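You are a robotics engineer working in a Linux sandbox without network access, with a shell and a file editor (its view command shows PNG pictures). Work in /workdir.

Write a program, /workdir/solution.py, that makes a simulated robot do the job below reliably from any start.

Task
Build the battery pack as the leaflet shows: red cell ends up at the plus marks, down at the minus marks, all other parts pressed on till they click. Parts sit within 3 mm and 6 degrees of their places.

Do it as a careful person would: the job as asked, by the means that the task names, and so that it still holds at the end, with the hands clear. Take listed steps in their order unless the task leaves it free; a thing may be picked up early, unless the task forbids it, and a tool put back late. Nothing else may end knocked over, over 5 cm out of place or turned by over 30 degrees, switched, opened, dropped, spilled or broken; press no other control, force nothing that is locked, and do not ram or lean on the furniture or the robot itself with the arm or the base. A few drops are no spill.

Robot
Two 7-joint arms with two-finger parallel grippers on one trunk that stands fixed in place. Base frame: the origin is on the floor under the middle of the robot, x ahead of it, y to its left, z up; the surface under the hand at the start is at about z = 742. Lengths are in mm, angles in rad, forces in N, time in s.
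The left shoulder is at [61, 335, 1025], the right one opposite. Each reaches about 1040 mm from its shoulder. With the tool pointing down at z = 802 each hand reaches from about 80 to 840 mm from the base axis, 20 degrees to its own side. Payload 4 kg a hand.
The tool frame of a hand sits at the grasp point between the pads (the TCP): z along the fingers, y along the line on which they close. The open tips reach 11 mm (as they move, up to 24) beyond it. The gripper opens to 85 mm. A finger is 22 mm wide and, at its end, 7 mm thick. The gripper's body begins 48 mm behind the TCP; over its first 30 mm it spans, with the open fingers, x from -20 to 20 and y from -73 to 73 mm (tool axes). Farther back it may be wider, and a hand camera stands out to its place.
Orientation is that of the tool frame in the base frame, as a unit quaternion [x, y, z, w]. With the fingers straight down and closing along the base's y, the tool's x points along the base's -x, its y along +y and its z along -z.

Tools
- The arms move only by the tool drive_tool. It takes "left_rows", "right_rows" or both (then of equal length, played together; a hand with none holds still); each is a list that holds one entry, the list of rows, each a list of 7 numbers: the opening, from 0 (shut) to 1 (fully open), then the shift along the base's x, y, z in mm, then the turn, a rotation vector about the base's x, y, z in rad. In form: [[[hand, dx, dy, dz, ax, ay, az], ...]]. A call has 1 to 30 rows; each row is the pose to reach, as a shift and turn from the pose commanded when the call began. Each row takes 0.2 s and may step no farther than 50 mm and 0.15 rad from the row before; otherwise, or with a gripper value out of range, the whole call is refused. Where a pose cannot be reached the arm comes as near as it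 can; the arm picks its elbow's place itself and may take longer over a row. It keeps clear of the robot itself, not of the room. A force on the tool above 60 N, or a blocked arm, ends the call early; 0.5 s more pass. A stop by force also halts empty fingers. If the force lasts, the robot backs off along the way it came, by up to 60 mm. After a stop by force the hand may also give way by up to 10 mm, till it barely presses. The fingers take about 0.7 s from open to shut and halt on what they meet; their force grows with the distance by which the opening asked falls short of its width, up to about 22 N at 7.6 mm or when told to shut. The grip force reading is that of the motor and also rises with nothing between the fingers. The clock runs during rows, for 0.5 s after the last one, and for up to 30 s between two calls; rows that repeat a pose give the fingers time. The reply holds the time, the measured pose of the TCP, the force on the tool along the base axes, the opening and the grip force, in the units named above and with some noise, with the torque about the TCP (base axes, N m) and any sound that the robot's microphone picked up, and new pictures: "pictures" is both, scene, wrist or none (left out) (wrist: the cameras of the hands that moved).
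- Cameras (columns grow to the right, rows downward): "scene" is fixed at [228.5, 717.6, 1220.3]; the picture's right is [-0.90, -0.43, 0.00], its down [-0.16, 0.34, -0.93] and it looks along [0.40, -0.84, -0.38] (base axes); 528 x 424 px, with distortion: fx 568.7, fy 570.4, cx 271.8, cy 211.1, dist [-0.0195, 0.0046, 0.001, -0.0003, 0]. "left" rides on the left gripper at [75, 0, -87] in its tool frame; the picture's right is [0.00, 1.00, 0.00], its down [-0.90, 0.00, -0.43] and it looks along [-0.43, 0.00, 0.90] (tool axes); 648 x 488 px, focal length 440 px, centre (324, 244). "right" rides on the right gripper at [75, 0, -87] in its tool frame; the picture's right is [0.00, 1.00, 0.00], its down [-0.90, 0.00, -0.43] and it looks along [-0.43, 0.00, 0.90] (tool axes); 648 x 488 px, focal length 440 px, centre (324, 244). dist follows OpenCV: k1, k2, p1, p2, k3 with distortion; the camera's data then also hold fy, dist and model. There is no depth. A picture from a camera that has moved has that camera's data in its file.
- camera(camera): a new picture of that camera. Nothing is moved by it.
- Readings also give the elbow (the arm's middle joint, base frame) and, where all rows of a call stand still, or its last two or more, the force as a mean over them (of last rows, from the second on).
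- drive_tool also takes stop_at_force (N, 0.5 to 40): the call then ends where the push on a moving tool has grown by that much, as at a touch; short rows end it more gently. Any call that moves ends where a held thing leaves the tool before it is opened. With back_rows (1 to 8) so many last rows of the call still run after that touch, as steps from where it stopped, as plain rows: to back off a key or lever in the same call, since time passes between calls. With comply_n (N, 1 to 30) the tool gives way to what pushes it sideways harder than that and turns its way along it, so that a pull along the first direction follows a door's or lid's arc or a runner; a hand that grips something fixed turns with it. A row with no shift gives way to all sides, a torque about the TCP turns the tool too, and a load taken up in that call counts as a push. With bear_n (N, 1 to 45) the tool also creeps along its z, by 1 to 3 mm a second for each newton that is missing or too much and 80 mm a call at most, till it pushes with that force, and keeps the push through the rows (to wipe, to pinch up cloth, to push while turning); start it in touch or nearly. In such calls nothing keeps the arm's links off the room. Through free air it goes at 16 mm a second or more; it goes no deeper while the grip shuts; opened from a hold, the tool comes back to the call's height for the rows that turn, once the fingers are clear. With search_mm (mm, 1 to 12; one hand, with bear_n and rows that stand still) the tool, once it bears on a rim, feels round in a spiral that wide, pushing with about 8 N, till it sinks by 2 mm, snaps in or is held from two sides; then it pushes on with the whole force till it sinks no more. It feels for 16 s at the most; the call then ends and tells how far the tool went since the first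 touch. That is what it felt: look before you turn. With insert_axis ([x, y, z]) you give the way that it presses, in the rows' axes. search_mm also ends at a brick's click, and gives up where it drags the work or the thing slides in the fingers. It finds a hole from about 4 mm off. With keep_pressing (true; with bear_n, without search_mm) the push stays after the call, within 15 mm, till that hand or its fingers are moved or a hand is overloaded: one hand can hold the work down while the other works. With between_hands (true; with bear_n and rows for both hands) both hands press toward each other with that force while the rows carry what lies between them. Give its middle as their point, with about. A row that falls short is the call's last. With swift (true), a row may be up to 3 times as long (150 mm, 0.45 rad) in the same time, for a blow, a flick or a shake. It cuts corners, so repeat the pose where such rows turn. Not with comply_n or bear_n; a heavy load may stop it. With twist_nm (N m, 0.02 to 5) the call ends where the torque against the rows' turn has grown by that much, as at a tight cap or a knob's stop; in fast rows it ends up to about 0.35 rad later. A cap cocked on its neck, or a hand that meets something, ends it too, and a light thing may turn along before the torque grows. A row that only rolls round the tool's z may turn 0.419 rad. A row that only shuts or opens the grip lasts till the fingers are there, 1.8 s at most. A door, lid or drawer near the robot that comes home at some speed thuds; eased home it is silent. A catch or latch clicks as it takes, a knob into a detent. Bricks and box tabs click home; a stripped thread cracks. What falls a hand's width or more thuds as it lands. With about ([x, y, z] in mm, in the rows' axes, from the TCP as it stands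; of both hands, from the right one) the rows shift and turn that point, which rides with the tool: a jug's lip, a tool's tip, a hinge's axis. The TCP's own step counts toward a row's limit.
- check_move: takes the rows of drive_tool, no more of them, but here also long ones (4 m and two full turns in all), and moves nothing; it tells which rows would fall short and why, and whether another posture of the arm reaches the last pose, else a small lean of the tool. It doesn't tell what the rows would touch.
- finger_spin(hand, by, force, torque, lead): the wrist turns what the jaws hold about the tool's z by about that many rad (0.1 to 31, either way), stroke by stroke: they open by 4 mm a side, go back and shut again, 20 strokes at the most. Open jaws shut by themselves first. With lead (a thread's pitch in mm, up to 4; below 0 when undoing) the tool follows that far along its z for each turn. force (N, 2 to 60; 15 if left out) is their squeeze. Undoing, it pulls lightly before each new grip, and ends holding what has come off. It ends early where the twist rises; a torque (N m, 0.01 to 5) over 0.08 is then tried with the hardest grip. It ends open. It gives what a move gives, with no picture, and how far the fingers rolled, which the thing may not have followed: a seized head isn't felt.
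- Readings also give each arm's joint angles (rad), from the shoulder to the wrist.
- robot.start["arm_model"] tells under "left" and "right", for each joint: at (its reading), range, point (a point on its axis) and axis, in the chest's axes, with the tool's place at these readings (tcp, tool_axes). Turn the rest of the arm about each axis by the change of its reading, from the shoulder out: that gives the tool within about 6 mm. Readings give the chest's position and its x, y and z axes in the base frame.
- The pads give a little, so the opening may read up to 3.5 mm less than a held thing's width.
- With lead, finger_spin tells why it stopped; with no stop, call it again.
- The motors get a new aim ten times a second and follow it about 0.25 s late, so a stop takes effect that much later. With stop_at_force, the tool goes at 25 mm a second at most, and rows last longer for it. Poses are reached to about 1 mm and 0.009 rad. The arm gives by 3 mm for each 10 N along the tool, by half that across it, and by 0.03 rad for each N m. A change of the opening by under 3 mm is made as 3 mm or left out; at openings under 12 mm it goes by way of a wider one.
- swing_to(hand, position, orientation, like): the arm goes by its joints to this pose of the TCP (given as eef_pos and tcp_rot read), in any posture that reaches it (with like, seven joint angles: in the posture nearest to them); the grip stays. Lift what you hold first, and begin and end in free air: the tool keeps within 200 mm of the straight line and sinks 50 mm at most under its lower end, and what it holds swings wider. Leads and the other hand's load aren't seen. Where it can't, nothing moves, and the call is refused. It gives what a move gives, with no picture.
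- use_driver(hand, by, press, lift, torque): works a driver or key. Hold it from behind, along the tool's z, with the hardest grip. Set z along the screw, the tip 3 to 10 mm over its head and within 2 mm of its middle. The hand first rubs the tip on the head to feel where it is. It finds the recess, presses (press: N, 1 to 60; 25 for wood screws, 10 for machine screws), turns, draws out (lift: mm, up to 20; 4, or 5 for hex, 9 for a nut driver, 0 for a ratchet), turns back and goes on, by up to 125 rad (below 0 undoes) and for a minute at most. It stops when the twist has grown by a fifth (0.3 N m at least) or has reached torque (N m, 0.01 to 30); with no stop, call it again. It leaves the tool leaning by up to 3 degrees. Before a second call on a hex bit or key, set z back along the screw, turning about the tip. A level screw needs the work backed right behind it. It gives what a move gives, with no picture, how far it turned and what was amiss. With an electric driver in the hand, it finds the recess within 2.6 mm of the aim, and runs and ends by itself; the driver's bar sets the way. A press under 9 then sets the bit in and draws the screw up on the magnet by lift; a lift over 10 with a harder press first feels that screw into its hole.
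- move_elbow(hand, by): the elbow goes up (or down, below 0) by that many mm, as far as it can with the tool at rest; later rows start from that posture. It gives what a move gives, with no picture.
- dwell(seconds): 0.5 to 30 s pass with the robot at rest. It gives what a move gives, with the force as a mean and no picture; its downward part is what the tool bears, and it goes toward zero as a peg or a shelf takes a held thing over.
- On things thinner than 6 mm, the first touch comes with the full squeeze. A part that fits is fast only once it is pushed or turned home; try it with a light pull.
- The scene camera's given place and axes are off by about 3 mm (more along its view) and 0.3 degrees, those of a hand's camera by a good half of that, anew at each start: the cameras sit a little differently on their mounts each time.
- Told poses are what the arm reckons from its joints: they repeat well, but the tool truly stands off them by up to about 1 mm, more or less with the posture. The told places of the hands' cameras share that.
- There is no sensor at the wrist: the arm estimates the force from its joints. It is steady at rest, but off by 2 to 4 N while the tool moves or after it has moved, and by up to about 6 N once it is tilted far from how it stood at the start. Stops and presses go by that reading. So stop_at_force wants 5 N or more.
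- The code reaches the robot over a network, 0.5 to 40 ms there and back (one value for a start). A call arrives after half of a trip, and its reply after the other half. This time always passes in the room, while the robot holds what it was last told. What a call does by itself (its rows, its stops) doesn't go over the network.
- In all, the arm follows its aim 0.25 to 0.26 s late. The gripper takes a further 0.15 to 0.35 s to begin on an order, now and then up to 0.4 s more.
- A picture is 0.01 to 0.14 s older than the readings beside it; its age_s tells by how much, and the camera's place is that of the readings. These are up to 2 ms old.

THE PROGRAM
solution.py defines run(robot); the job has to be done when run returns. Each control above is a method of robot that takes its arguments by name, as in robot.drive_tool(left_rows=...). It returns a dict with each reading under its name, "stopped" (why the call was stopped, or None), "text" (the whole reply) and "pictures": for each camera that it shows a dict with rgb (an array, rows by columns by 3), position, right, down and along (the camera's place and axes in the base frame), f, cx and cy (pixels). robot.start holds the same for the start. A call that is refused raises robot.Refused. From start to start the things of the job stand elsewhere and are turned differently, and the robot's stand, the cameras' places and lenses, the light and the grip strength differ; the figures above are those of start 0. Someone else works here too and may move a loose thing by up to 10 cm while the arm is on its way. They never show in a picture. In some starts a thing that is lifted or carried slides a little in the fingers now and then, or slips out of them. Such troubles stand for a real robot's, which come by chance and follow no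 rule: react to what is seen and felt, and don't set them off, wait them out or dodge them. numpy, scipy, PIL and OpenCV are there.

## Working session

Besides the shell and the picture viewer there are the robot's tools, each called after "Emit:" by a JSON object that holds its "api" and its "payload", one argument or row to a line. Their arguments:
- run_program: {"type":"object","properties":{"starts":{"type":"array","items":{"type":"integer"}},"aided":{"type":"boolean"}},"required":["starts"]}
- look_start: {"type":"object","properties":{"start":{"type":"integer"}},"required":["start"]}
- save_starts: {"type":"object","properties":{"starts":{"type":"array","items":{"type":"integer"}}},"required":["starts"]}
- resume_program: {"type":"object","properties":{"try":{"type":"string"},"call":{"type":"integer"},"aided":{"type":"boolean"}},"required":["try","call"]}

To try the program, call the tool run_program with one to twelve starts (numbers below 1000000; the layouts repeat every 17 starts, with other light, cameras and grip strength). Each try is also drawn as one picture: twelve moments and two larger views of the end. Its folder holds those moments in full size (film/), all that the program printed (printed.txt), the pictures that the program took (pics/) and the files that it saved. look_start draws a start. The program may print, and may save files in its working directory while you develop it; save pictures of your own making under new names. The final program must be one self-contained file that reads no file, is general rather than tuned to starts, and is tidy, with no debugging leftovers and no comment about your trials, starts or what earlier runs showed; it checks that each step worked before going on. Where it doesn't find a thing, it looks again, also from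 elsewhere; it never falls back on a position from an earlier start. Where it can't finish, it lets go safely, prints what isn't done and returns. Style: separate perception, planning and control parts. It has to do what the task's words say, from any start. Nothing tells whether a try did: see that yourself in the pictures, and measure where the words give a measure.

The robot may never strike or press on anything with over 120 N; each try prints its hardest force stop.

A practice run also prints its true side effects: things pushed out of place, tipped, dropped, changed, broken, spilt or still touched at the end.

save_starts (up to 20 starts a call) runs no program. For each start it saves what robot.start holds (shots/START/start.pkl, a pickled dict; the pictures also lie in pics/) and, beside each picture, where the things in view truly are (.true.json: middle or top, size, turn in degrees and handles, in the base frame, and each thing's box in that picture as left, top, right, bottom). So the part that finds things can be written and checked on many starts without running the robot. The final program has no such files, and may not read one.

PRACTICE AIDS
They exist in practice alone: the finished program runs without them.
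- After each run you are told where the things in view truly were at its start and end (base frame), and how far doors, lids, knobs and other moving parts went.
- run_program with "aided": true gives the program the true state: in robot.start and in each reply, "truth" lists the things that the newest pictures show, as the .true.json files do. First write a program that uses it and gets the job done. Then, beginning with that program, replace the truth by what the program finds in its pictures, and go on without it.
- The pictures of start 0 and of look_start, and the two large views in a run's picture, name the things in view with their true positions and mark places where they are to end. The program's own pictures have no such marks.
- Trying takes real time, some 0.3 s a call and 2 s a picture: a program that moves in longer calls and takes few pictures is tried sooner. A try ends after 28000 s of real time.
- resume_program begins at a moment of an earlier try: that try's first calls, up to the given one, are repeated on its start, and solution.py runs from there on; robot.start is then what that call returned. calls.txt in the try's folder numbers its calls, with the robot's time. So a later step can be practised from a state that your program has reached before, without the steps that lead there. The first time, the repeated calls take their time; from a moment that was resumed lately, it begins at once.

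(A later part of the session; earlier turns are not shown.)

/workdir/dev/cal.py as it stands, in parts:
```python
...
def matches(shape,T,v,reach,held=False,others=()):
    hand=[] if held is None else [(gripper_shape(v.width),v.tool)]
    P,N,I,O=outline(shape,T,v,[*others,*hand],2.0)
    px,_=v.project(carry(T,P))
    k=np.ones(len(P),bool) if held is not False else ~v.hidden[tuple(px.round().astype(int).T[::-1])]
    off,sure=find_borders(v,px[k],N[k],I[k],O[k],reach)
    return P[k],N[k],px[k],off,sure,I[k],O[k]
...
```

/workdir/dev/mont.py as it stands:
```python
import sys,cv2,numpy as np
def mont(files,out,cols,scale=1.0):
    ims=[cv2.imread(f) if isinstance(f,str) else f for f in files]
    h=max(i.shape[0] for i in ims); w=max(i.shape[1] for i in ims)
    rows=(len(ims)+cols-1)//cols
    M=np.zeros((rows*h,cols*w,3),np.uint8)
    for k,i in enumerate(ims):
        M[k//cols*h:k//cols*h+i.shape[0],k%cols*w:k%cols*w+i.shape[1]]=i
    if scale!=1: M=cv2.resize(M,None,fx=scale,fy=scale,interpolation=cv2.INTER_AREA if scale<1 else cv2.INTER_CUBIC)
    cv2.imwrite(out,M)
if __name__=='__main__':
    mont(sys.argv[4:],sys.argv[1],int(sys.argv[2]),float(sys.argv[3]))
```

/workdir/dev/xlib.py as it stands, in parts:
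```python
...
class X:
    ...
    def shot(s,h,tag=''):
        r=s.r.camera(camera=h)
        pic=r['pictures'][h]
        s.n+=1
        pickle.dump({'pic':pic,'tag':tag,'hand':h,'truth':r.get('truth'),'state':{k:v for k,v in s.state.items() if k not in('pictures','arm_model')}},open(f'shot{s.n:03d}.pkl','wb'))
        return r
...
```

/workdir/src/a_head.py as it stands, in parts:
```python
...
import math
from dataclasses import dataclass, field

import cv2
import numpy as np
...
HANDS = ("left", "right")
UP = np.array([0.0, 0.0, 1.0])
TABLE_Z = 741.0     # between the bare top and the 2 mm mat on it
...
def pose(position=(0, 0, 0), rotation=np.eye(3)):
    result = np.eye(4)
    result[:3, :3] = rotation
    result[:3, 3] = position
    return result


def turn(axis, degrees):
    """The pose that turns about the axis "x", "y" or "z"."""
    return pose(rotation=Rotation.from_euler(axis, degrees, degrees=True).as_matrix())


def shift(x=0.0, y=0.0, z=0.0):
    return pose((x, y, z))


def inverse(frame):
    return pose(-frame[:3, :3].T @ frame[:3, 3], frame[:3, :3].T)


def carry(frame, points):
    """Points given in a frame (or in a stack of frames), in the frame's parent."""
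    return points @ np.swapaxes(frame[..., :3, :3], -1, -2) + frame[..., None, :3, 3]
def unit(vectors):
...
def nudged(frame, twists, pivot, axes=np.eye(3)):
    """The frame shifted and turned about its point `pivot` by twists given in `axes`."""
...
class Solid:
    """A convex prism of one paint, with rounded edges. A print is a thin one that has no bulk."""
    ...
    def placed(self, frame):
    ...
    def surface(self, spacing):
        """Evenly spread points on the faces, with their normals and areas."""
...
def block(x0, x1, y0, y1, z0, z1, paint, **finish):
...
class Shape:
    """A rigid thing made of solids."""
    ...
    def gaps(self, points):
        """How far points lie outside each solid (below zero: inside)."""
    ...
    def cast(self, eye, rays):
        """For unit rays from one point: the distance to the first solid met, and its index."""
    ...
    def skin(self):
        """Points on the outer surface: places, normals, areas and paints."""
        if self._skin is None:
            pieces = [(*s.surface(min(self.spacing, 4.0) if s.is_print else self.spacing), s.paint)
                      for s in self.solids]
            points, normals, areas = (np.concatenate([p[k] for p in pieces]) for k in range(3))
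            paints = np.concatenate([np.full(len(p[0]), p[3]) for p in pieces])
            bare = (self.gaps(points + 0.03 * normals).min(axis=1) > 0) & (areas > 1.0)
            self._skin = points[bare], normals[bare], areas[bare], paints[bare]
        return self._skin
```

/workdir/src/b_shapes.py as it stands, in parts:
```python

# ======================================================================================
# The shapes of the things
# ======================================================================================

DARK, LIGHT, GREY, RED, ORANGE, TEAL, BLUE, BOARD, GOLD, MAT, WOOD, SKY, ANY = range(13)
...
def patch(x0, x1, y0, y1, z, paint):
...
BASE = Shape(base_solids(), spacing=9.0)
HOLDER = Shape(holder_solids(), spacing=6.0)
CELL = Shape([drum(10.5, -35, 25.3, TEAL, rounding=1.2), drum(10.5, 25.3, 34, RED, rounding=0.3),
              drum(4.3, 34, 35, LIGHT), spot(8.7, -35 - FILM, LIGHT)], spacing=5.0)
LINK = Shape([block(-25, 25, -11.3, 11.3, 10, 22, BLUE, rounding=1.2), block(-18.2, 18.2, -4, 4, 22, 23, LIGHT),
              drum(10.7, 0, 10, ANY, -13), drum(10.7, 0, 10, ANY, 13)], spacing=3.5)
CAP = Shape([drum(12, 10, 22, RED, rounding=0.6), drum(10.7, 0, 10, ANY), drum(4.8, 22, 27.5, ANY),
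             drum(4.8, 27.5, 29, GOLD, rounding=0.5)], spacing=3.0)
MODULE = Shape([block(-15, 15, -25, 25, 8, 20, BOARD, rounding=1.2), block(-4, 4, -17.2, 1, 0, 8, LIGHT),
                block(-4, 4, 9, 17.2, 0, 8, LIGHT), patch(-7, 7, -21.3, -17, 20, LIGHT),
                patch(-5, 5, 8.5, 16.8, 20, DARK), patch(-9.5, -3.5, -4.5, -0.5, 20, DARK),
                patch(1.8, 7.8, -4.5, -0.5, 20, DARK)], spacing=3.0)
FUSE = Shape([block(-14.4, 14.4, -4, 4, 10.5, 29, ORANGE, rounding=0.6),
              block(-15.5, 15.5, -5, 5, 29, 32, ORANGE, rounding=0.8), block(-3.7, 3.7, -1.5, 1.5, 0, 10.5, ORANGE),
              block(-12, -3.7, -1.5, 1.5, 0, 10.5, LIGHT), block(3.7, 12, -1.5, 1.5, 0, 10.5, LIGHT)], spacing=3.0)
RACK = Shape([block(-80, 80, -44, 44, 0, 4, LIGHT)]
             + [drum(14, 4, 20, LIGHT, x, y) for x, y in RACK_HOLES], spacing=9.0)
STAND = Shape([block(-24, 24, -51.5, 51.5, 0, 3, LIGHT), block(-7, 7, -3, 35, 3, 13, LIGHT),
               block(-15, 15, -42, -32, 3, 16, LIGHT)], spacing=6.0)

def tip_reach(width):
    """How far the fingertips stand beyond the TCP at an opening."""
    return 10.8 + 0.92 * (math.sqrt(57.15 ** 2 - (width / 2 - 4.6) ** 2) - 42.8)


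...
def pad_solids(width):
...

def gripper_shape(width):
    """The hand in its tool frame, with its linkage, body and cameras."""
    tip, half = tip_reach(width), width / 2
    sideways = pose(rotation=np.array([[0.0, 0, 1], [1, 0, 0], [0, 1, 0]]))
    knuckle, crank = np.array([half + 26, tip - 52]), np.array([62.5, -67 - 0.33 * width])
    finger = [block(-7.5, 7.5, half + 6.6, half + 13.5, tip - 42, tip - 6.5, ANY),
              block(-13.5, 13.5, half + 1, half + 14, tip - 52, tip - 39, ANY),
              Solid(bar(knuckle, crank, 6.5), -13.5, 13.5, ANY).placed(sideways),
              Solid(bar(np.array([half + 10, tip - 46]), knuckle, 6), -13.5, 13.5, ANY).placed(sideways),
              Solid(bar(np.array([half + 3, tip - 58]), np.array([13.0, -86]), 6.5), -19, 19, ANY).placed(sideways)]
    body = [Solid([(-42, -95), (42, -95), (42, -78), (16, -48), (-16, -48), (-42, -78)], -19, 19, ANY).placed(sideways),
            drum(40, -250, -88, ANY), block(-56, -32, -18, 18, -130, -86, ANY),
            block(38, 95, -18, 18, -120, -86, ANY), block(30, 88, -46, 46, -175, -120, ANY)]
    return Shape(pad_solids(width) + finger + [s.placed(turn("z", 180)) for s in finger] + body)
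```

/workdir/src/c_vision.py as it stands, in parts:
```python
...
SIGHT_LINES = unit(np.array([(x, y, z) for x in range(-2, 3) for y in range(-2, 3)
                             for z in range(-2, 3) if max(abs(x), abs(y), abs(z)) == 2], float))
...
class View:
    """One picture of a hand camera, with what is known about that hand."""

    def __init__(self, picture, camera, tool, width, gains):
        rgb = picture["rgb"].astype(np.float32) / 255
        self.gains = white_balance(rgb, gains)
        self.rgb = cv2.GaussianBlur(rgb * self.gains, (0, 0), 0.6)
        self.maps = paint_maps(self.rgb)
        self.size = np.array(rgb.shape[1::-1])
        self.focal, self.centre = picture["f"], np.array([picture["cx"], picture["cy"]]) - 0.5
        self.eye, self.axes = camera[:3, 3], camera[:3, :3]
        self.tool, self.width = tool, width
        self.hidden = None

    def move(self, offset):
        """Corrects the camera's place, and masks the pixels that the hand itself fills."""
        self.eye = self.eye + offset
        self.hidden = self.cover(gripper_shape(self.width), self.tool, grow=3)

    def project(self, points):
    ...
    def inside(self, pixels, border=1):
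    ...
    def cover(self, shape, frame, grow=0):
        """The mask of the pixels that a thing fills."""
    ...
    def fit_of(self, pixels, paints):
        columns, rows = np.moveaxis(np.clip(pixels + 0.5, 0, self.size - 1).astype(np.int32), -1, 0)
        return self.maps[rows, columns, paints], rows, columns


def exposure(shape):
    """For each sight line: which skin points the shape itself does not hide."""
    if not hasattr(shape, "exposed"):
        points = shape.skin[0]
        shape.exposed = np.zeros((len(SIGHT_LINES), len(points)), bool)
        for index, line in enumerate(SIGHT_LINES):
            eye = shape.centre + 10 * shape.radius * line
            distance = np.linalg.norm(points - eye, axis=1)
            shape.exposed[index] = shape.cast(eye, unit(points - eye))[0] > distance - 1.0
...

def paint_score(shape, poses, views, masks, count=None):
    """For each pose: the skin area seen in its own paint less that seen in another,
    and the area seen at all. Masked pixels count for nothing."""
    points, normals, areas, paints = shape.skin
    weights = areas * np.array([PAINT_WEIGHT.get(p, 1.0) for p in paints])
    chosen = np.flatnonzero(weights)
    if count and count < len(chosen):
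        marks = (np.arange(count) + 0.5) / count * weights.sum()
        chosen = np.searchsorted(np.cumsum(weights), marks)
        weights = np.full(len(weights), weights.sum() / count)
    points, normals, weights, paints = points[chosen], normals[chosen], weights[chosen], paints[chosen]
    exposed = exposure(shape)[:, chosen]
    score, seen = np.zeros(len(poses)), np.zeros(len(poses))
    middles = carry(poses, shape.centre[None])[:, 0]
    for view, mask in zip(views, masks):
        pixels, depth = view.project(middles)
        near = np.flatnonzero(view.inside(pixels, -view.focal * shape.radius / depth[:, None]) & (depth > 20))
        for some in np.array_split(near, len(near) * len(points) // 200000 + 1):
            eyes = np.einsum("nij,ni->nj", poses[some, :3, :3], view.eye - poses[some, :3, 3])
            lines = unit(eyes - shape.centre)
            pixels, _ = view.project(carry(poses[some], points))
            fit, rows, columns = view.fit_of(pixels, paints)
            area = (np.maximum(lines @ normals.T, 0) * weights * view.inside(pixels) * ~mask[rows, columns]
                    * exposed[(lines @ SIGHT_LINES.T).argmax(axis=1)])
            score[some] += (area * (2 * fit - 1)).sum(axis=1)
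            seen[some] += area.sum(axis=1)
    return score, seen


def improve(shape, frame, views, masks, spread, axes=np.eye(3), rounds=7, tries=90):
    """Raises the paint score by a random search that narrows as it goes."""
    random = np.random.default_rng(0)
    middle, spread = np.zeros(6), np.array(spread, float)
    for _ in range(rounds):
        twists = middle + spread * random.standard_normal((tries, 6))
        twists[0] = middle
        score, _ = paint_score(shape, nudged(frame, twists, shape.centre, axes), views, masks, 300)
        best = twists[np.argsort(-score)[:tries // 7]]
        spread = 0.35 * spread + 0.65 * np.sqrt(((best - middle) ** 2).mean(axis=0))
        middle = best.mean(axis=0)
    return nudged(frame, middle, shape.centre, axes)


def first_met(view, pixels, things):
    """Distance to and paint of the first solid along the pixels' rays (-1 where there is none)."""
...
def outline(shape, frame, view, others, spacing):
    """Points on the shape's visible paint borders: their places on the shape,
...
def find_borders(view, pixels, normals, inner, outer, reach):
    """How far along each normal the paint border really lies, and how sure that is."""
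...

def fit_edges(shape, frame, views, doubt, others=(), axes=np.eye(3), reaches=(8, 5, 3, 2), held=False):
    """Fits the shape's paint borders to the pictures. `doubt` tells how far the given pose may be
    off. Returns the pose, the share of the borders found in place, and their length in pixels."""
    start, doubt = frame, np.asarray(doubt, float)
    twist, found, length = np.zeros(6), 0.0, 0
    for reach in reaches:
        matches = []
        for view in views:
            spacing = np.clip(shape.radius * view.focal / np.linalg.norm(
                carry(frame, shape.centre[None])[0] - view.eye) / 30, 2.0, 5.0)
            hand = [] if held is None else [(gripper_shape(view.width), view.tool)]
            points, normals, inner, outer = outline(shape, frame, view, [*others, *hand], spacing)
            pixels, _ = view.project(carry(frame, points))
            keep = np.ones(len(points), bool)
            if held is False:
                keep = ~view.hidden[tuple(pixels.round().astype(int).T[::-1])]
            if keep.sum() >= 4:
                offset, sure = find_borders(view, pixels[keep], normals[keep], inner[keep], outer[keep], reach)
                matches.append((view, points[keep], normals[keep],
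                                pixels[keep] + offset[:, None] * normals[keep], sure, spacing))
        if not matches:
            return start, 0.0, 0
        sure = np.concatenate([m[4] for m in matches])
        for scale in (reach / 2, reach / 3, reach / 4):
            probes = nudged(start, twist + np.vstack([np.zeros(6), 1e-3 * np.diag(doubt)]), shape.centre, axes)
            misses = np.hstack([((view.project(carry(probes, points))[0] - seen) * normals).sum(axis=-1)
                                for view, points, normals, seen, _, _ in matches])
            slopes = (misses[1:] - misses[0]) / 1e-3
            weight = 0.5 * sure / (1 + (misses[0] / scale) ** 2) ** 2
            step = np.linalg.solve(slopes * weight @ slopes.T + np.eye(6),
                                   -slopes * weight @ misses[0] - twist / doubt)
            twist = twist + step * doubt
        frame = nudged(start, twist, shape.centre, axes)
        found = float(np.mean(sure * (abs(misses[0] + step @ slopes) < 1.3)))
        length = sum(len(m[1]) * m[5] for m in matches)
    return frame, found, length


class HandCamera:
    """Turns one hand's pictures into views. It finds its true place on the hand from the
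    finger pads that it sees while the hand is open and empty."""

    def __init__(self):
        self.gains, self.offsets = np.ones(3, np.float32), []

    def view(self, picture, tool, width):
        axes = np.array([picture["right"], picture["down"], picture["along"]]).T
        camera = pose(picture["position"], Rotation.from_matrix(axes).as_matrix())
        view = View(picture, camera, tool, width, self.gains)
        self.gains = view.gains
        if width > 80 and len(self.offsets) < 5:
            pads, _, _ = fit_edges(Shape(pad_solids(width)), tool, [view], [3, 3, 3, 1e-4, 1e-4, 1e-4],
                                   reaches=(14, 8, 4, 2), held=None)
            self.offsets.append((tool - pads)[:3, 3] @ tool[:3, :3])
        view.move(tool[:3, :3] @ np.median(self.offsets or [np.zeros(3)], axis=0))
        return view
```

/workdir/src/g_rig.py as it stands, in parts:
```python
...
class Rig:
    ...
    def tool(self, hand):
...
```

View /workdir/dev/m1.png

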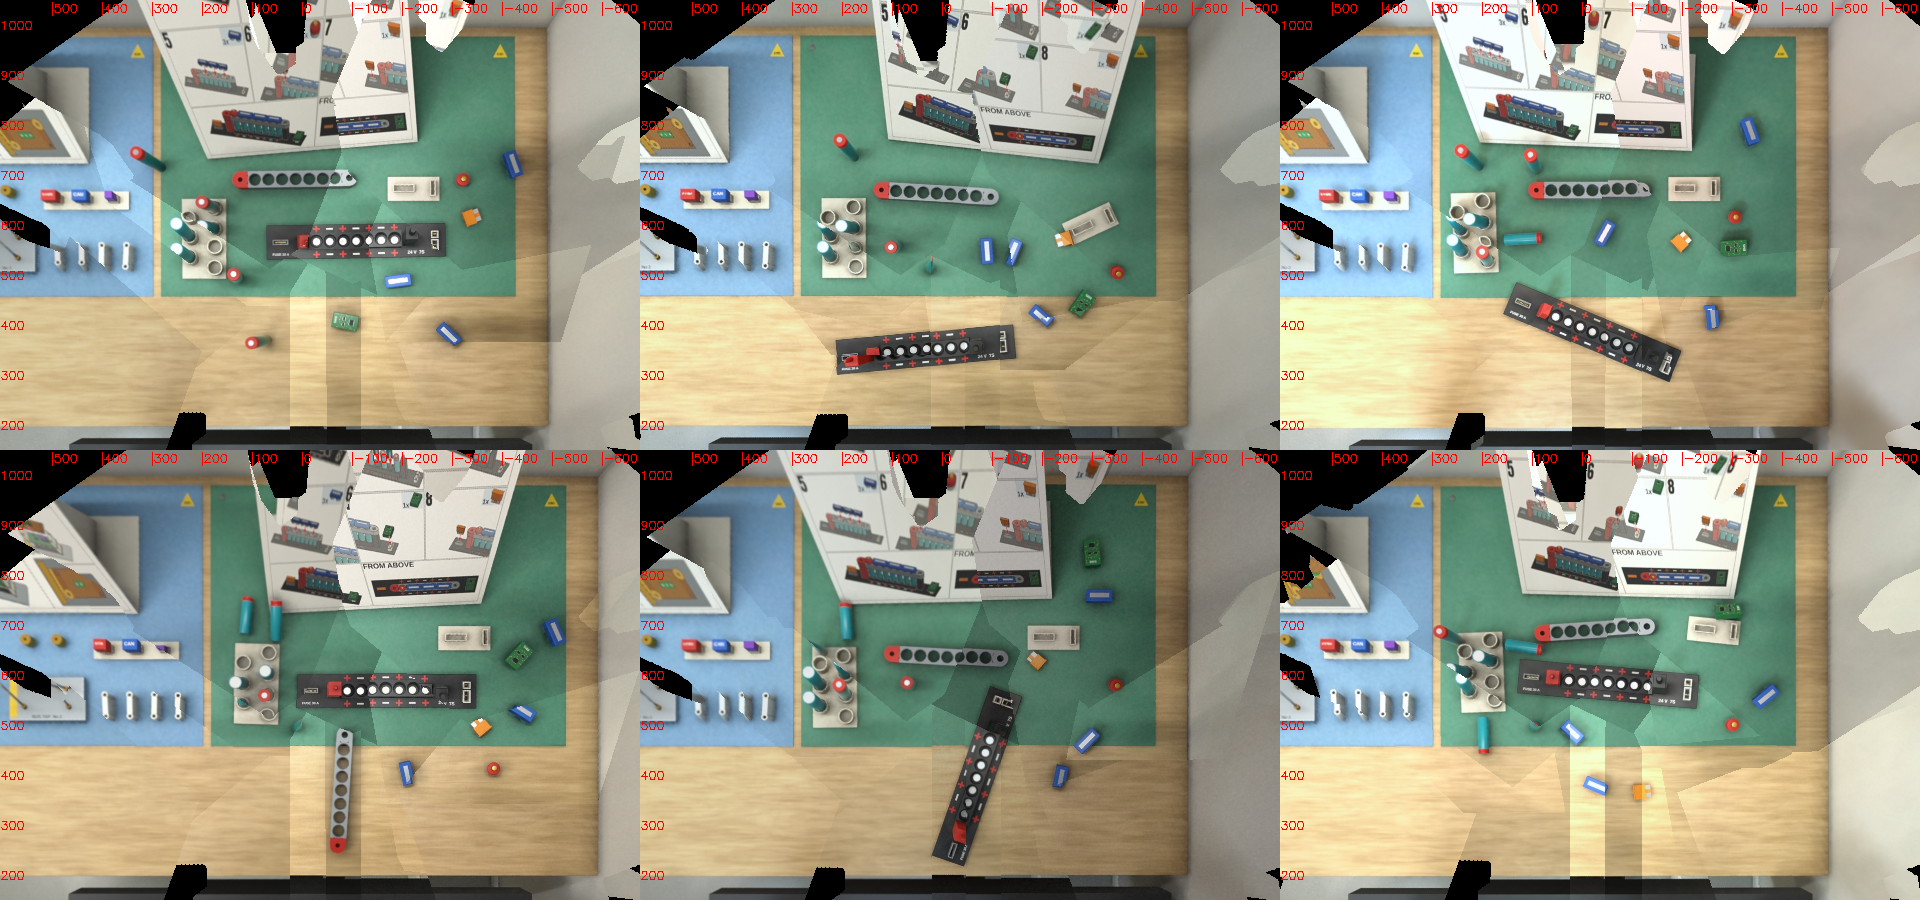

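```bash
cd /workdir && python - <<'EOF'
import re
s=open('src/c_vision.py').read()
i=s.index('class HandCamera:')
s=s[:i]+'''@dataclass
class Shot:
    """A picture, with the pose and the opening of the hand that took it."""
    picture: dict
    tool: np.ndarray
    width: float


class HandCamera:
    """Turns one hand's shots into views."""

    def __init__(self):
        self.gains, self.offset = np.ones(3, np.float32), np.zeros(3)

    def calibrate(self, shots):
        """Finds the camera's true place on the hand from the pads, in shots with the hand open."""
        last = shots[-1]
        blend = np.mean([shot.picture["rgb"] for shot in shots], axis=0)
        view = View(Shot({**last.picture, "rgb": blend}, last.tool, last.width), np.zeros(3), self.gains)
        pads = Shape(pad_solids(last.width))
        fits = [fit_edges(pads, last.tool @ shift(0, y, z), [view], [3, 3, 3, 1e-4, 1e-4, 1e-4], hand=False)
                for y in (-2.5, 0, 2.5) for z in (-3, 0, 3)]
        self.offset = -(inverse(last.tool) @ max(fits, key=lambda fit: fit.found).frame)[:3, 3]

    def view(self, shot):
        view = View(shot, self.offset, self.gains)
        self.gains = view.gains
        return view
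'''
s=s.replace('''    def __init__(self, picture, camera, tool, width, gains):
        rgb = picture["rgb"].astype(np.float32) / 255
''','''    def __init__(self, shot, offset, gains):
        picture, self.tool = shot.picture, shot.tool
        rgb = picture["rgb"].astype(np.float32) / 255
''')
s=s.replace('''        self.eye, self.axes = camera[:3, 3], camera[:3, :3]
        self.tool, self.width = tool, width
        self.hidden = None

    def move(self, offset):
        """Corrects the camera's place, and masks the pixels that the hand itself fills."""
        self.eye = self.eye + offset
        self.hidden = self.cover(gripper_shape(self.width), self.tool, grow=3)
''','''        self.eye = picture["position"] + self.tool[:3, :3] @ offset
        self.axes = Rotation.from_matrix(np.array([picture[k] for k in ("right", "down", "along")]).T).as_matrix()
        self.hand = gripper_shape(round(shot.width, 1))
        self.hidden = self.cover(self.hand, self.tool, grow=3)
        self.claim([])

    def claim(self, things, afresh=True):
        """Notes for each pixel the distance and the paint of the known thing that it shows."""
        if afresh:
            self.depth = np.where(self.hidden, 0, np.inf).astype(np.float32)
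            self.paint = np.full(self.hidden.shape, -1, np.int8)
        for shape, frame in things:
            rows, columns = 2 * np.array(np.nonzero(self.cover(shape, frame)[::2, ::2]))
            depth, paint = first_met(self, np.c_[columns, rows] + 0.5, [(shape, frame)])
            nearer = depth < self.depth[rows, columns]
            for down, right in ((0, 0), (0, 1), (1, 0), (1, 1)):
                where = rows[nearer] + down, columns[nearer] + right
                self.depth[where], self.paint[where] = depth[nearer], paint[nearer]
        self.depth[self.hidden] = 0
''')
s=s.replace('''        return self.maps[rows, columns, paints], rows, columns
''','''        return self.maps[rows, columns, paints], rows, columns

    def evidence(self, points, paints):
        """How well the picture fits points of given paints, and for which of them that is news:
        they are in sight, and no known thing explains the paint."""
        pixels, _ = self.project(points)
        fit, rows, columns = self.fit_of(pixels, paints)
        distance = np.linalg.norm(points - self.eye, axis=-1)
        return fit, (self.inside(pixels) & (self.depth[rows, columns] > distance - 3)
                     & (self.paint[rows, columns] != paints))
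''')
s=s.replace('''def paint_score(shape, poses, views, masks, count=None):
    """For each pose: the skin area seen in its own paint less that seen in another,
    and the area seen at all. Masked pixels count for nothing."""''','''def paint_score(shape, poses, views, count=None):
    """For each pose: the skin area seen in its own paint less that seen in another,
    and the area seen at all."""''')
s=s.replace('''    for view, mask in zip(views, masks):
        pixels, depth = view.project(middles)''','''    for view in views:
        pixels, depth = view.project(middles)''')
s=s.replace('''            pixels, _ = view.project(carry(poses[some], points))
            fit, rows, columns = view.fit_of(pixels, paints)
            area = (np.maximum(lines @ normals.T, 0) * weights * view.inside(pixels) * ~mask[rows, columns]
                    * exposed[(lines @ SIGHT_LINES.T).argmax(axis=1)])''','''            fit, news = view.evidence(carry(poses[some], points), paints)
            area = np.maximum(lines @ normals.T, 0) * weights * news * exposed[(lines @ SIGHT_LINES.T).argmax(axis=1)]''')
s=s.replace('def improve(shape, frame, views, masks, spread,','def improve(shape, frame, views, spread,').replace('views, masks, 300)','views, 300)')
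s=s.replace('''def fit_edges(shape, frame, views, doubt, others=(), axes=np.eye(3), reaches=(8, 5, 3, 2), held=False):
    """Fits the shape's paint borders to the pictures. `doubt` tells how far the given pose may be
    off. Returns the pose, the share of the borders found in place, and their length in pixels."""''','''@dataclass
class Fit:
    frame: np.ndarray
    found: float        # the share of the visible paint borders that lie where they should
    length: float       # of those borders, in pixels


def fit_edges(shape, frame, views, doubt, others=(), axes=np.eye(3), reaches=(8, 5, 3, 2), hand=True):
    """Fits the shape's paint borders to the pictures. `doubt` tells how far the given pose may be
    off in `axes`; the other things, and the hand unless told otherwise, may hide them."""''')
s=s.replace('''            hand = [] if held is None else [(gripper_shape(view.width), view.tool)]
            points, normals, inner, outer = outline(shape, frame, view, [*others, *hand], spacing)
            pixels, _ = view.project(carry(frame, points))
            keep = np.ones(len(points), bool)
            if held is False:
                keep = ~view.hidden[tuple(pixels.round().astype(int).T[::-1])]
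            if keep.sum() >= 4:
                offset, sure = find_borders(view, pixels[keep], normals[keep], inner[keep], outer[keep], reach)
                matches.append((view, points[keep], normals[keep],
                                pixels[keep] + offset[:, None] * normals[keep], sure, spacing))
        if not matches:
            return start, 0.0, 0''','''            points, normals, inner, outer = outline(
                shape, frame, view, [*others, (view.hand, view.tool)] if hand else others, spacing)
            if len(points) >= 4:
                pixels, _ = view.project(carry(frame, points))
                offset, sure = find_borders(view, pixels, normals, inner, outer, reach)
                matches.append((view, points, normals, pixels + offset[:, None] * normals, sure, spacing))
        if not matches:
            return Fit(start, 0.0, 0)''')
s=s.replace('    return frame, found, length\n','    return Fit(frame, found, length)\n')
open('src/c_vision.py','w').write(s)
s=open('src/b_shapes.py').read()
s=s.replace('def gripper_shape(width):','@lru_cache(maxsize=64)\ndef gripper_shape(width):')
open('src/b_shapes.py','w').write(s)
s=open('src/a_head.py').read()
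s=s.replace('from dataclasses import dataclass, field\n','from dataclasses import dataclass, field\nfrom functools import lru_cache\n')
open('src/a_head.py','w').write(s)
EOF
cat > dev/lib.py <<'EOF'
import sys,os,pickle,json,time,types
sys.path.insert(0,'/workdir/dev')
import numpy as np, cv2
from mont import mont
np.set_printoptions(suppress=True,linewidth=170,precision=2)
def source(letters='abcdefgh'):
    return ''.join(open('/workdir/src/'+f).read() for f in sorted(os.listdir('/workdir/src')) if f[0] in letters and f.endswith('.py'))
def load(letters='abcdefgh'):
    path='/workdir/dev/built_%d.py'%os.getpid(); src=source(letters)
    m=types.ModuleType('built'); sys.modules['built']=m
    import linecache; linecache.cache['built.py']=(len(src),None,src.splitlines(True),'built.py')
    exec(compile(src,'built.py','exec'),m.__dict__)
    return {k:v for k,v in m.__dict__.items() if not k.startswith('__')}
G=load(); globals().update(G)
def survey(s):
    D=pickle.load(open(f'/workdir/data/sv{s}.pkl','rb')); cams={h:HandCamera() for h in HANDS}
    for h in HANDS: cams[h].calibrate([Shot(d['pic'],d['tool'],d['width']) for d in D if d['hand']==h])
    views=[cams[d['hand']].view(Shot(d['pic'],d['tool'],d['width'])) for d in D]
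    th={}
    for d in D:
        for t in d['truth'] or []: th[(t['name'],tuple(t['centre']))]=t
    return views,list(th.values()),cams
def draw(v,items,s=1,box=None,col=(255,0,255)):
    x0,y0,x1,y1=box or (0,0,648,488)
    im=cv2.resize((v.rgb[y0:y1,x0:x1,::-1]*255).clip(0,255).astype(np.uint8),None,fx=s,fy=s,interpolation=cv2.INTER_CUBIC)
    for sh,T in items:
        e=(v.eye-T[:3,3])@T[:3,:3]; front=sh.normals@e>sh.offsets
        E=sh.edges[(front[sh.edges[:,2]]|front[sh.edges[:,3]])&~(front[sh.edges[:,2]]&front[sh.edges[:,3]]&((sh.normals[sh.edges[:,2]]*sh.normals[sh.edges[:,3]]).sum(1)>0.8))]
        P=np.vstack([np.linspace(sh.corners[a],sh.corners[b],int(np.clip(np.linalg.norm(sh.corners[a]-sh.corners[b])*s/2.5,2,400))) for a,b in E[:,:2]])
        d=np.linalg.norm(P-e,axis=1); dep,_=sh.cast(e,(P-e)/d[:,None]); P=P[dep>d-0.5]
        px,z=v.project(carry(T,P)); px=((px[z>10]+0.5-[x0,y0])*s-0.5).round().astype(int)
        px=px[(px>=0).all(1)&(px<im.shape[1::-1]).all(1)]; im[px[:,1],px[:,0]]=col
    return im
def around(v,P,w,h):
    u,r=v.project(np.array(P,float))[0]; x0=int(np.clip(u-w/2,0,648-w)); y0=int(np.clip(r-h/2,0,488-h)); return x0,y0,x0+w,y0+h
EOF
cat > dev/l1.py <<'EOF'
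from lib import *
side=pose(rotation=np.array([[0.0,0,1],[1,0,0],[0,1,0]]))
L=Shape([Solid([(-96.5,0),(-93,0),(46,262),(43,264)],-210,210,LIGHT).placed(side),block(-150,150,-90,96,0,3,LIGHT)])
ims=[]
for s in range(17):
    t0=time.time(); views,th,cams=survey(s); print(s,[c.offset for c in cams.values()],round(time.time()-t0,1))
    if s in (0,6):
        t=[t for t in th if t['name']=='leaflet'][0]; T=shift(*t['centre'][:2],742)@turn('z',t['yaw'])
        for k in (4,9,10): ims.append(draw(views[k],[(L,T)]))
mont(ims,'dev/m1.png',3)
EOF
python dev/l1.py
```

```text
0 [array([0.93, 0.84, 0.11]), array([-0.53, -2.02, -1.37])] 0.4
1 [array([ 0.04, -0.66, -1.23]), array([-1.08, -0.88, -1.35])] 0.4
2 [array([1.13, 1.74, 1.54]), array([ 0.17, -0.67,  1.02])] 0.3
3 [array([ 0.2 , -0.04,  0.5 ]), array([-0.47,  2.67, -2.84])] 0.3
4 [array([2.46, 0.44, 2.32]), array([-1.63, -1.96, -0.07])] 0.3
5 [array([-1.03, -0.11, -0.03]), array([-0.8 ,  0.32, -0.06])] 0.3
6 [array([-1.94, -1.69,  4.79]), array([-0.66,  0.69, -0.23])] 0.3
7 [array([-2.58, -1.09,  3.09]), array([-0.13, -2.53, -1.56])] 0.3
8 [array([0.36, 0.34, 3.59]), array([ 0.6 , -1.45,  0.5 ])] 0.3
9 [array([-0.12,  0.14,  2.41]), array([ 0.04,  0.2 , -1.38])] 0.3
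10 [array([-0.72,  0.53,  2.08]), array([-0.53,  1.51, -2.44])] 0.3
11 [array([-1.83,  1.79, -0.13]), array([ 1.44,  0.94, -2.84])] 0.3
12 [array([ 1.12,  0.17, -3.13]), array([ 0.73, -0.9 , -1.62])] 0.3
13 [array([-2.17, -0.21,  4.72]), array([-0.52, -1.1 , -0.41])] 0.3
14 [array([ 0.83, -0.31, -1.41]), array([-1.8 ,  0.66, -2.12])] 0.3
15 [array([1.48, 0.32, 1.43]), array([-0.04, -0.86,  0.8 ])] 0.3
16 [array([ 0.01, -0.91,  1.57]), array([ 0.66, -0.71,  2.06])] 0.3
```

View /workdir/dev/m1.png

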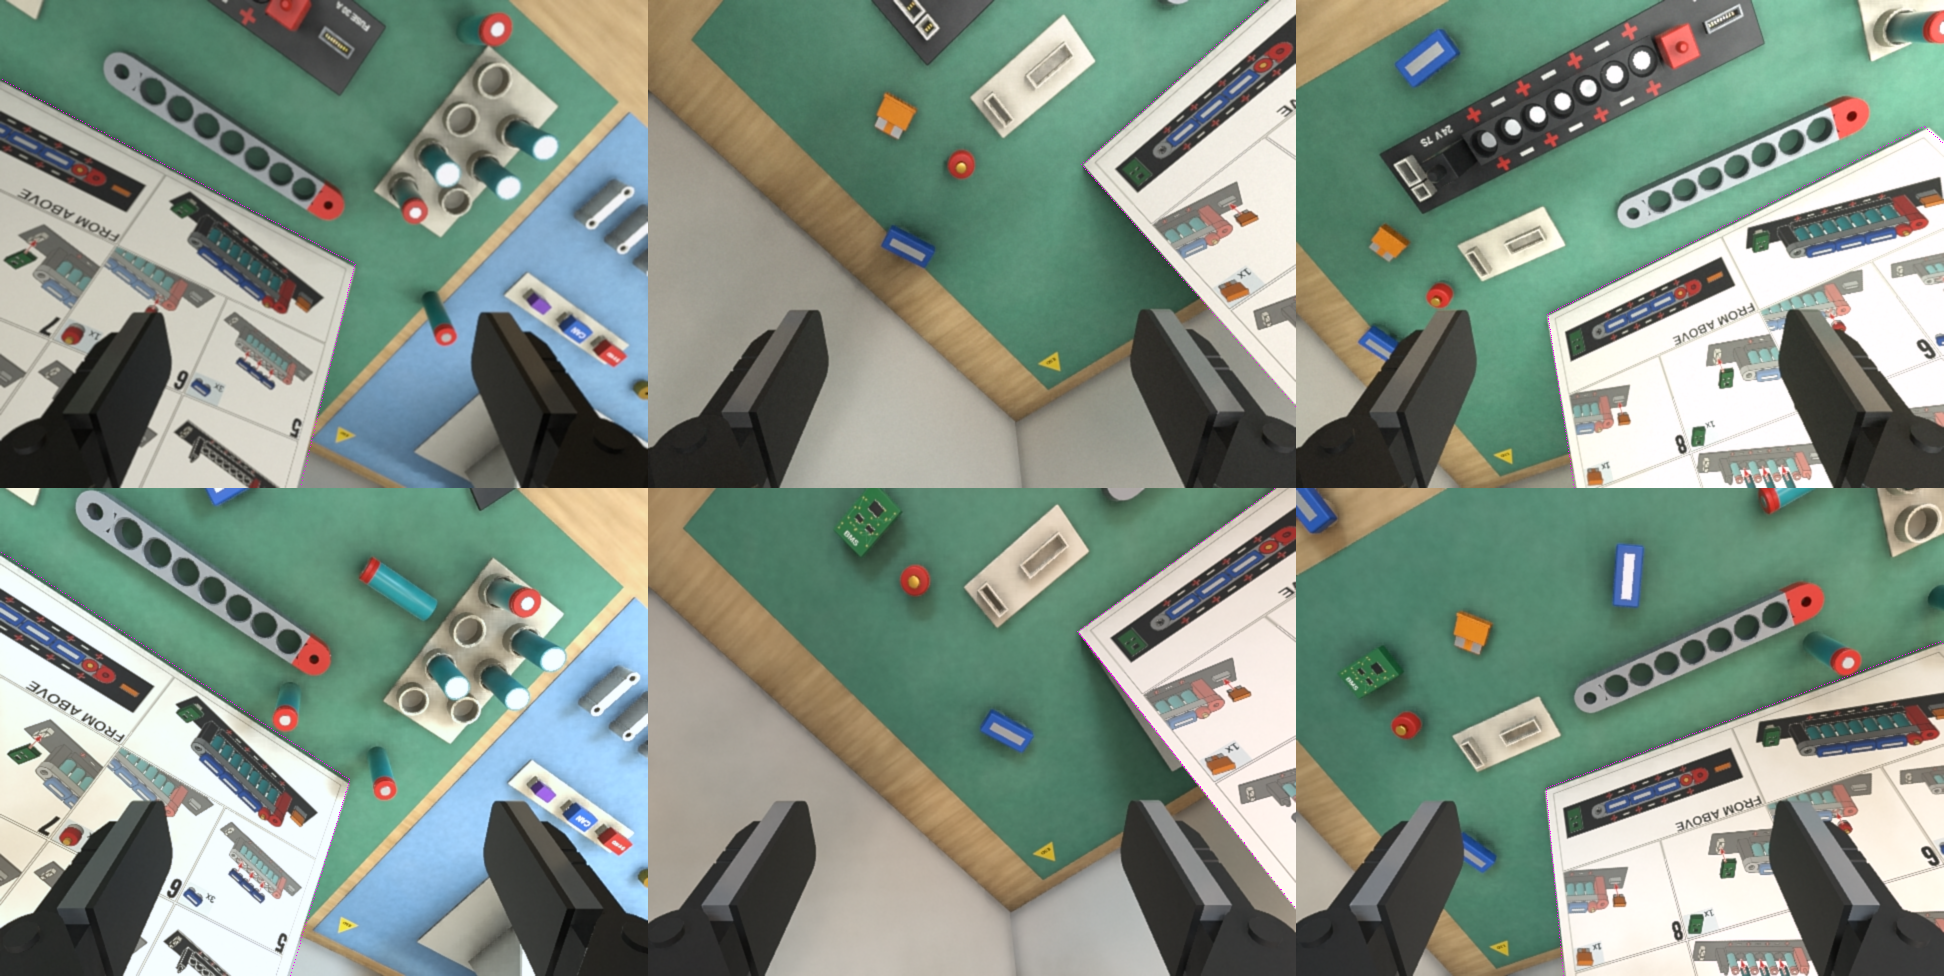

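```bash
cd /workdir && python - <<'EOF'
s=open('src/b_shapes.py').read()
s=s.replace('''

def tip_reach(width):''','''SIDEWAYS = pose(rotation=np.array([[0.0, 0, 1], [1, 0, 0], [0, 1, 0]]))     # outlines in y and z
LEAFLET = Shape([Solid([(-96.5, 0), (-93, 0), (46, 262), (43, 264)], -210, 210, LIGHT).placed(SIDEWAYS),
                 Solid([(-90, 0), (96, 0), (45, 255)], -190, 190, ANY).placed(SIDEWAYS),
                 patch(-210, 210, -150, -97, 0, MAT), patch(-260, -210, -150, 0, 0, MAT),
                 patch(210, 260, -150, 0, 0, MAT)], spacing=22.0)


def tip_reach(width):''')
s=s.replace('''    sideways = pose(rotation=np.array([[0.0, 0, 1], [1, 0, 0], [0, 1, 0]]))
''','').replace('.placed(sideways)','.placed(SIDEWAYS)')
open('src/b_shapes.py','w').write(s)
s=open('src/a_head.py').read()
s=s.replace('s.surface(min(self.spacing, 4.0) if s.is_print else self.spacing)','s.surface(self.spacing / 2 if s.is_print else self.spacing)')
open('src/a_head.py','w').write(s)
EOF
cat > src/d_scene.py <<'EOF'


# ======================================================================================
# Perception: the things on the table
# ======================================================================================

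@dataclass(eq=False)
class Kind:
    """A sort of thing: its shape, how many there are, and how it is told from the rest."""
    name: str
    shape: Shape
    count: int
    key: int            # the paint that gives it away
    key_point: tuple    # the middle of that paint
    key_size: float
    rests: list         # the turns in which it can lie on a level top

    def resting(self, rest):
        return shift(z=-carry(rest, self.shape.corners)[:, 2].min()) @ rest


UPRIGHT, OVERTURNED, ON_SIDE, ON_END = np.eye(4), turn("x", 180), turn("x", 90), turn("y", 90)
KINDS = {kind.name: kind for kind in [
    Kind("leaflet", LEAFLET, 1, LIGHT, (0, -60, 66), 260, [UPRIGHT]),
    Kind("base", BASE, 1, RED, (-106, 0, 60), 22, [UPRIGHT]),
    Kind("holder", HOLDER, 1, RED, (-107, 0, 12), 22, [UPRIGHT, ON_SIDE]),
    Kind("rack", RACK, 1, LIGHT, (0, 0, 4), 100, [UPRIGHT]),
    Kind("stand", STAND, 1, LIGHT, (0, 0, 3), 60, [UPRIGHT]),
    Kind("cell", CELL, 7, TEAL, (0, 0, 0), 20, [UPRIGHT, OVERTURNED, ON_SIDE]),
    Kind("link", LINK, 3, BLUE, (0, 0, 16), 28, [UPRIGHT, OVERTURNED, ON_SIDE, ON_END]),
    Kind("module", MODULE, 1, BOARD, (0, 0, 14), 30,
         [UPRIGHT, OVERTURNED, ON_SIDE, turn("x", -90), ON_END, turn("y", -90)]),
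    Kind("fuse", FUSE, 1, ORANGE, (0, 0, 21), 20, [turn("x", 88), OVERTURNED, ON_END, UPRIGHT]),
    Kind("cap", CAP, 1, RED, (0, 0, 16), 20, [UPRIGHT, ON_SIDE, OVERTURNED])]}

GRID_STEP = 4.0
GRID = np.stack(np.mgrid[120:1080:GRID_STEP, -720:560:GRID_STEP, 0:1], axis=-1)[:, :, 0]


def paint_plan(views, paints, height):
    """A plan of the level `height`: the share of the views that show one of the paints there."""
    points = (GRID + height * UP).astype(np.float32)
    shown, seen = np.zeros(GRID.shape[:2], np.float32), np.zeros(GRID.shape[:2], np.float32)
    for view in views:
        framed = view.inside(view.project(points)[0])
        fits, news = zip(*(view.evidence(points[framed], paint) for paint in paints))
        shown[framed] += np.max(fits, axis=0) * news[0]
        seen[framed] += news[0]
    return shown / (seen + 0.3)


def peaks(plan, size, count):
    """The places of the plan's highest hills of about that size."""
    plan = cv2.GaussianBlur(plan, (0, 0), size / 3 / GRID_STEP)
    tops = (plan == cv2.dilate(plan, np.ones((5, 5), np.uint8))) & (plan > 0.12)
    return GRID[tops][np.argsort(-plan[tops])[:count]]


class Room:
    """The table and what stands fixed round it, placed by the edges of the green mat."""

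    def __init__(self, views):
        green = (paint_plan(views, [MAT], TABLE_Z) > 0.4).astype(np.uint8)
        _, labels, stats, _ = cv2.connectedComponentsWithStats(
            cv2.morphologyEx(green, cv2.MORPH_OPEN, np.ones((5, 5), np.uint8)))
        if len(stats) < 2:
            raise Trouble("the work mat is not in sight")
        mat = GRID[labels == 1 + stats[1:, cv2.CC_STAT_AREA].argmax()]
        (front, right, _), left = mat.min(axis=0) - GRID_STEP / 2, mat[:, 1].max() + GRID_STEP / 2
        self.mat_low, self.mat_high = np.array([front, right]), np.array([front + 520, left])
        self.low, self.high = self.mat_low - (260, 65), self.mat_high + (20, 40)
        (near, wall), (back, far) = self.low, self.high
        self.walls = Shape([block(-900, back, wall - 300, wall, 0, 2000, ANY),
                            block(back, back + 300, wall - 300, 1500, 0, 2000, ANY),
                            block(front + 255, back, far + 85, 1500, 0, TABLE_Z + 270, ANY)])
        self.other_kit = Shape([block(front + 20, back, far + 8, 1500, 0, TABLE_Z + 35, ANY)])

    def floor(self, point):
        """The height of the top at a point."""
        on_mat = (self.mat_low < point[:2]).all() and (point[:2] < self.mat_high).all()
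        return TABLE_Z + (1.0 if on_mat else -1.0)

    def holds(self, points, margin=0.0):
        """Which points lie over this kit's part of the table."""
        return ((self.low + margin < points[..., :2]) & (points[..., :2] < self.high - margin)).all(axis=-1)


@dataclass(eq=False)
class Thing:
    kind: Kind
    frame: np.ndarray = None    # None while it is in a hand or its place is not known
    seat: object = None         # set while it sits on the base

    @property
    def body(self):
        return self.kind.shape, self.frame

    @property
    def middle(self):
        return carry(self.frame, self.kind.shape.centre[None])[0]


class Scene:
    """Where everything is."""

    def __init__(self, views):
        self.room = Room(views)
        self.things = [Thing(kind) for kind in KINDS.values() for _ in range(kind.count)]

    def all(self, name):
        return [thing for thing in self.things if thing.kind.name == name]

    def bodies(self, *but, near=None):
        """The shapes and poses of the things whose places are known."""
        return [thing.body for thing in self.things if thing.frame is not None and thing not in but
                and (near is None or np.linalg.norm(thing.middle - near) < thing.kind.shape.radius + 130)]

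    def settled(self, kind, frame):
        """The pose set flat on the top or the rack under it, or None if it leans or lies higher."""
        up = frame[2, :3]
        ups = np.array([rest[2, :3] for rest in kind.rests])
        if kind.shape in (CELL, CAP):
            ups[ups[:, 2] ** 2 < 0.5] = unit(up * (1, 1, 0))
        ups = np.vstack([ups, ups * (-1, -1, 1)])
        flat = frame[:3, :3] @ ups[(ups @ up).argmax()]
        axis = np.cross(flat, UP)
        frame = nudged(frame, np.r_[0, 0, 0, axis], kind.shape.centre)
        middle, bottom = carry(frame, kind.shape.centre[None])[0], carry(frame, kind.shape.corners)[:, 2].min()
        floor, rack = self.room.floor(middle), self.all("rack")[0]
        if kind.shape is CELL and rack.frame is not None and abs(up[2]) > 0.9:
            floor += 4.0 * (RACK.gaps(carry(inverse(rack.frame), middle[None]) * (1, 1, 0) + UP).min() < 0)
        level = np.linalg.norm(axis) * kind.shape.radius < 4.0 + 0.02 * kind.shape.radius
        return shift(z=floor - bottom) @ frame if level and abs(bottom - floor) < 6 else None

    def refine(self, kind, frame, views, others):
        """The best fit near a pose: lying flat unless a free one is clearly better."""
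        tilt, spin = 2.5 / kind.shape.radius, 4.0 / kind.shape.radius
        free = fit_edges(kind.shape, frame, views, [3, 3, 2, tilt, tilt, spin], others)
        fits = [free]
        for start in (self.settled(kind, free.frame), self.settled(kind, frame)):
            if start is not None:
                fits.append(fit_edges(kind.shape, start, views, [3, 3, 0.1, 1e-3, 1e-3, spin], others))
                break
        return max(fits, key=lambda fit: fit.found + 0.15 * (fit is not free))

    def discover(self, kind, views):
        """The pose of the best thing of a kind that no known thing explains, or None."""
        shape, guesses = kind.shape, []
        turns = np.array([turn("z", angle) for angle in np.arange(0, 360, 15 if shape.radius < 100 else 5)])
        plans = {}
        for rest in map(kind.resting, kind.rests):
            key = carry(rest, np.array([kind.key_point], float))[0]
            level = 8 * round(key[2] / 8)
            if level not in plans:
                plans[level] = peaks(paint_plan(views, [kind.key], TABLE_Z + level) * self.room.holds(GRID),
                                     kind.key_size, 8)
            for x, y, _ in plans[level]:
                poses = shift(x, y, TABLE_Z) @ turns @ shift(-key[0], -key[1]) @ rest
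                scores, _ = paint_score(shape, poses, views, 150)
                guesses.append((scores.max(), poses[scores.argmax()]))
        guesses.sort(key=lambda guess: -guess[0])
        spread = max(5.0, kind.key_size / 6)
        tilt = 0.15 if shape.radius < 50 else 0.0
        poses = [improve(shape, frame, views, [spread, spread, 20 * tilt, tilt, tilt, 0.12])
                 for _, frame in guesses[:4]]
        scores = paint_score(shape, np.array(poses), views)[0] if poses else []
        for index in np.argsort(scores)[::-1][:2]:
            fit = self.refine(kind, poses[index], views, self.bodies(near=poses[index][:3, 3]))
            score, seen = paint_score(shape, fit.frame[None], views)
            LOG(kind.name, carry(fit.frame, shape.centre[None])[0].round(1), 'found %.2f len %d ratio %.2f seen %d' % (fit.found, fit.length, score[0] / (seen[0] + 1), seen[0]))
            if fit.found > 0.3 and fit.length > 40 and score[0] > 0.1 * seen[0]:
                return fit.frame
        return None

    def search(self, views, lost):
        """Looks for lost things in the views."""
        for view in views:
            view.claim(self.bodies())
        hopeless = set()
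        for thing in lost:
            if thing.kind not in hopeless:
                thing.frame = self.discover(thing.kind, views)
                if thing.frame is None:
                    hopeless.add(thing.kind)
                    continue
                for view in views:
                    view.claim([thing.body], afresh=False)
EOF
python - <<'EOF'
s=open('/workdir/src/a_head.py').read()
s=s.replace('''

# ======================================================================================
# Geometry''','''

class Trouble(Exception):
    """A step did not work."""


def LOG(*words):
    print(*words)


# ======================================================================================
# Geometry''',1)
open('/workdir/src/a_head.py','w').write(s)
EOF
cat > dev/d1.py <<'EOF'
from lib import *
NAMES={'battery pack base':'base','teal battery cell':'cell','upper cell holder':'holder','blue cell link':'link','red terminal cap':'cap','green protection module':'module','orange blade fuse':'fuse','cell rack':'rack','leaflet':'leaflet','fuse stand':'stand'}
def compare(sc,th):
    out=[]
    for t in th:
        n=NAMES.get(t['name'])
        if not n: continue
        c=[x for x in sc.all(n) if x.frame is not None]
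        if not c: out.append(f'MISSING {n} {t["centre"]}'); continue
        mid=lambda x: x.middle if n!='leaflet' else carry(x.frame,np.array([[0,0,133.]]))[0]
        x=min(c,key=lambda x:np.linalg.norm(mid(x)-t['centre'])); e=mid(x)-t['centre']
        tilt=np.degrees(np.arccos(np.clip(x.frame[2,2],-1,1)))
        if np.linalg.norm(e)>3 or abs(tilt-t['tilt'])>4: out.append(f'{n} {t["centre"]} err {e} tilt {tilt:.0f}/{t["tilt"]}')
    return out
if __name__=='__main__':
    verbose='-v' in sys.argv
    if not verbose: sys.modules['built'].LOG=lambda *a:None
    for s in [int(a) for a in sys.argv[1:] if a!='-v']:
        views,th,cams=survey(s); t0=time.time(); sc=Scene(views); sc.search(views,sc.things)
        print('==',s,sc.room.mat_low,sc.room.mat_high,'lost',[t.kind.name for t in sc.things if t.frame is None],round(time.time()-t0,1))
        for l in compare(sc,th): print('   ',l)
        pickle.dump([(t.kind.name,t.frame) for t in sc.things],open(f'data/sc{s}.pkl','wb'))
EOF
python dev/d1.py -v 0
```

```text
leaflet [ 561.1 -566.3  872. ] found 0.46 len 6330 ratio 0.81 seen 109501
base [ 569.  -111.5  783.6] found 0.80 len 13695 ratio 0.81 seen 40794
holder [687.3  10.6 751.1] found 0.90 len 5868 ratio 0.67 seen 18979
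rack [861.6 -64.8 752. ] found 0.12 len 1616 ratio 0.77 seen 23781
rack [572.9 191.9 752. ] found 0.75 len 2387 ratio 0.49 seen 32449
stand [ 673.3 -226.5  750. ] found 0.81 len 1686 ratio 0.91 seen 13917
cell [532.4 215.3 781. ] found 0.62 len 734 ratio 0.66 seen 3184
cell [717.  279.6 775.1] found 0.84 len 478 ratio 0.54 seen 2938
cell [493.8 126.1 777.1] found 0.83 len 790 ratio 0.67 seen 2648
cell [572.7 215.5 781.1] found 0.66 len 536 ratio 0.57 seen 2090
cell [633.  167.5 781.1] found 0.86 len 724 ratio 0.19 seen 4349
cell [592.2 167.1 781. ] found 0.54 len 494 ratio 0.53 seen 1704
cell [810.7 104.1 758.6] found 0.19 len 588 ratio -0.54 seen 562
cell [809.1 103.9 760. ] found 0.19 len 588 ratio -0.56 seen 562
link [ 489.7 -194.3  753.5] found 0.90 len 1502 ratio 0.87 seen 5492
link [ 382.  -296.6  751.5] found 0.95 len 1046 ratio 0.79 seen 4317
link [ 718.1 -417.2  753.5] found 0.90 len 1016 ratio 0.81 seen 4288
module [407.7 -88.9 750.1] found 0.87 len 1044 ratio 0.79 seen 4046
fuse [ 617.6 -341.6  746.6] found 0.94 len 820 ratio 0.89 seen 4029
cap [ 688.2 -320.9  756.5] found 0.87 len 698 ratio 0.89 seen 3089
== 0 [ 458. -430.] [978. 278.] lost ['cell'] 17.6
    cell [371.0, 68.0, 775.0] err [122.84  58.07   2.06] tilt 0/0
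    leaflet [844.0, -18.0, 875.0] err [-282.76 -575.35   -2.01] tilt 0/0
```

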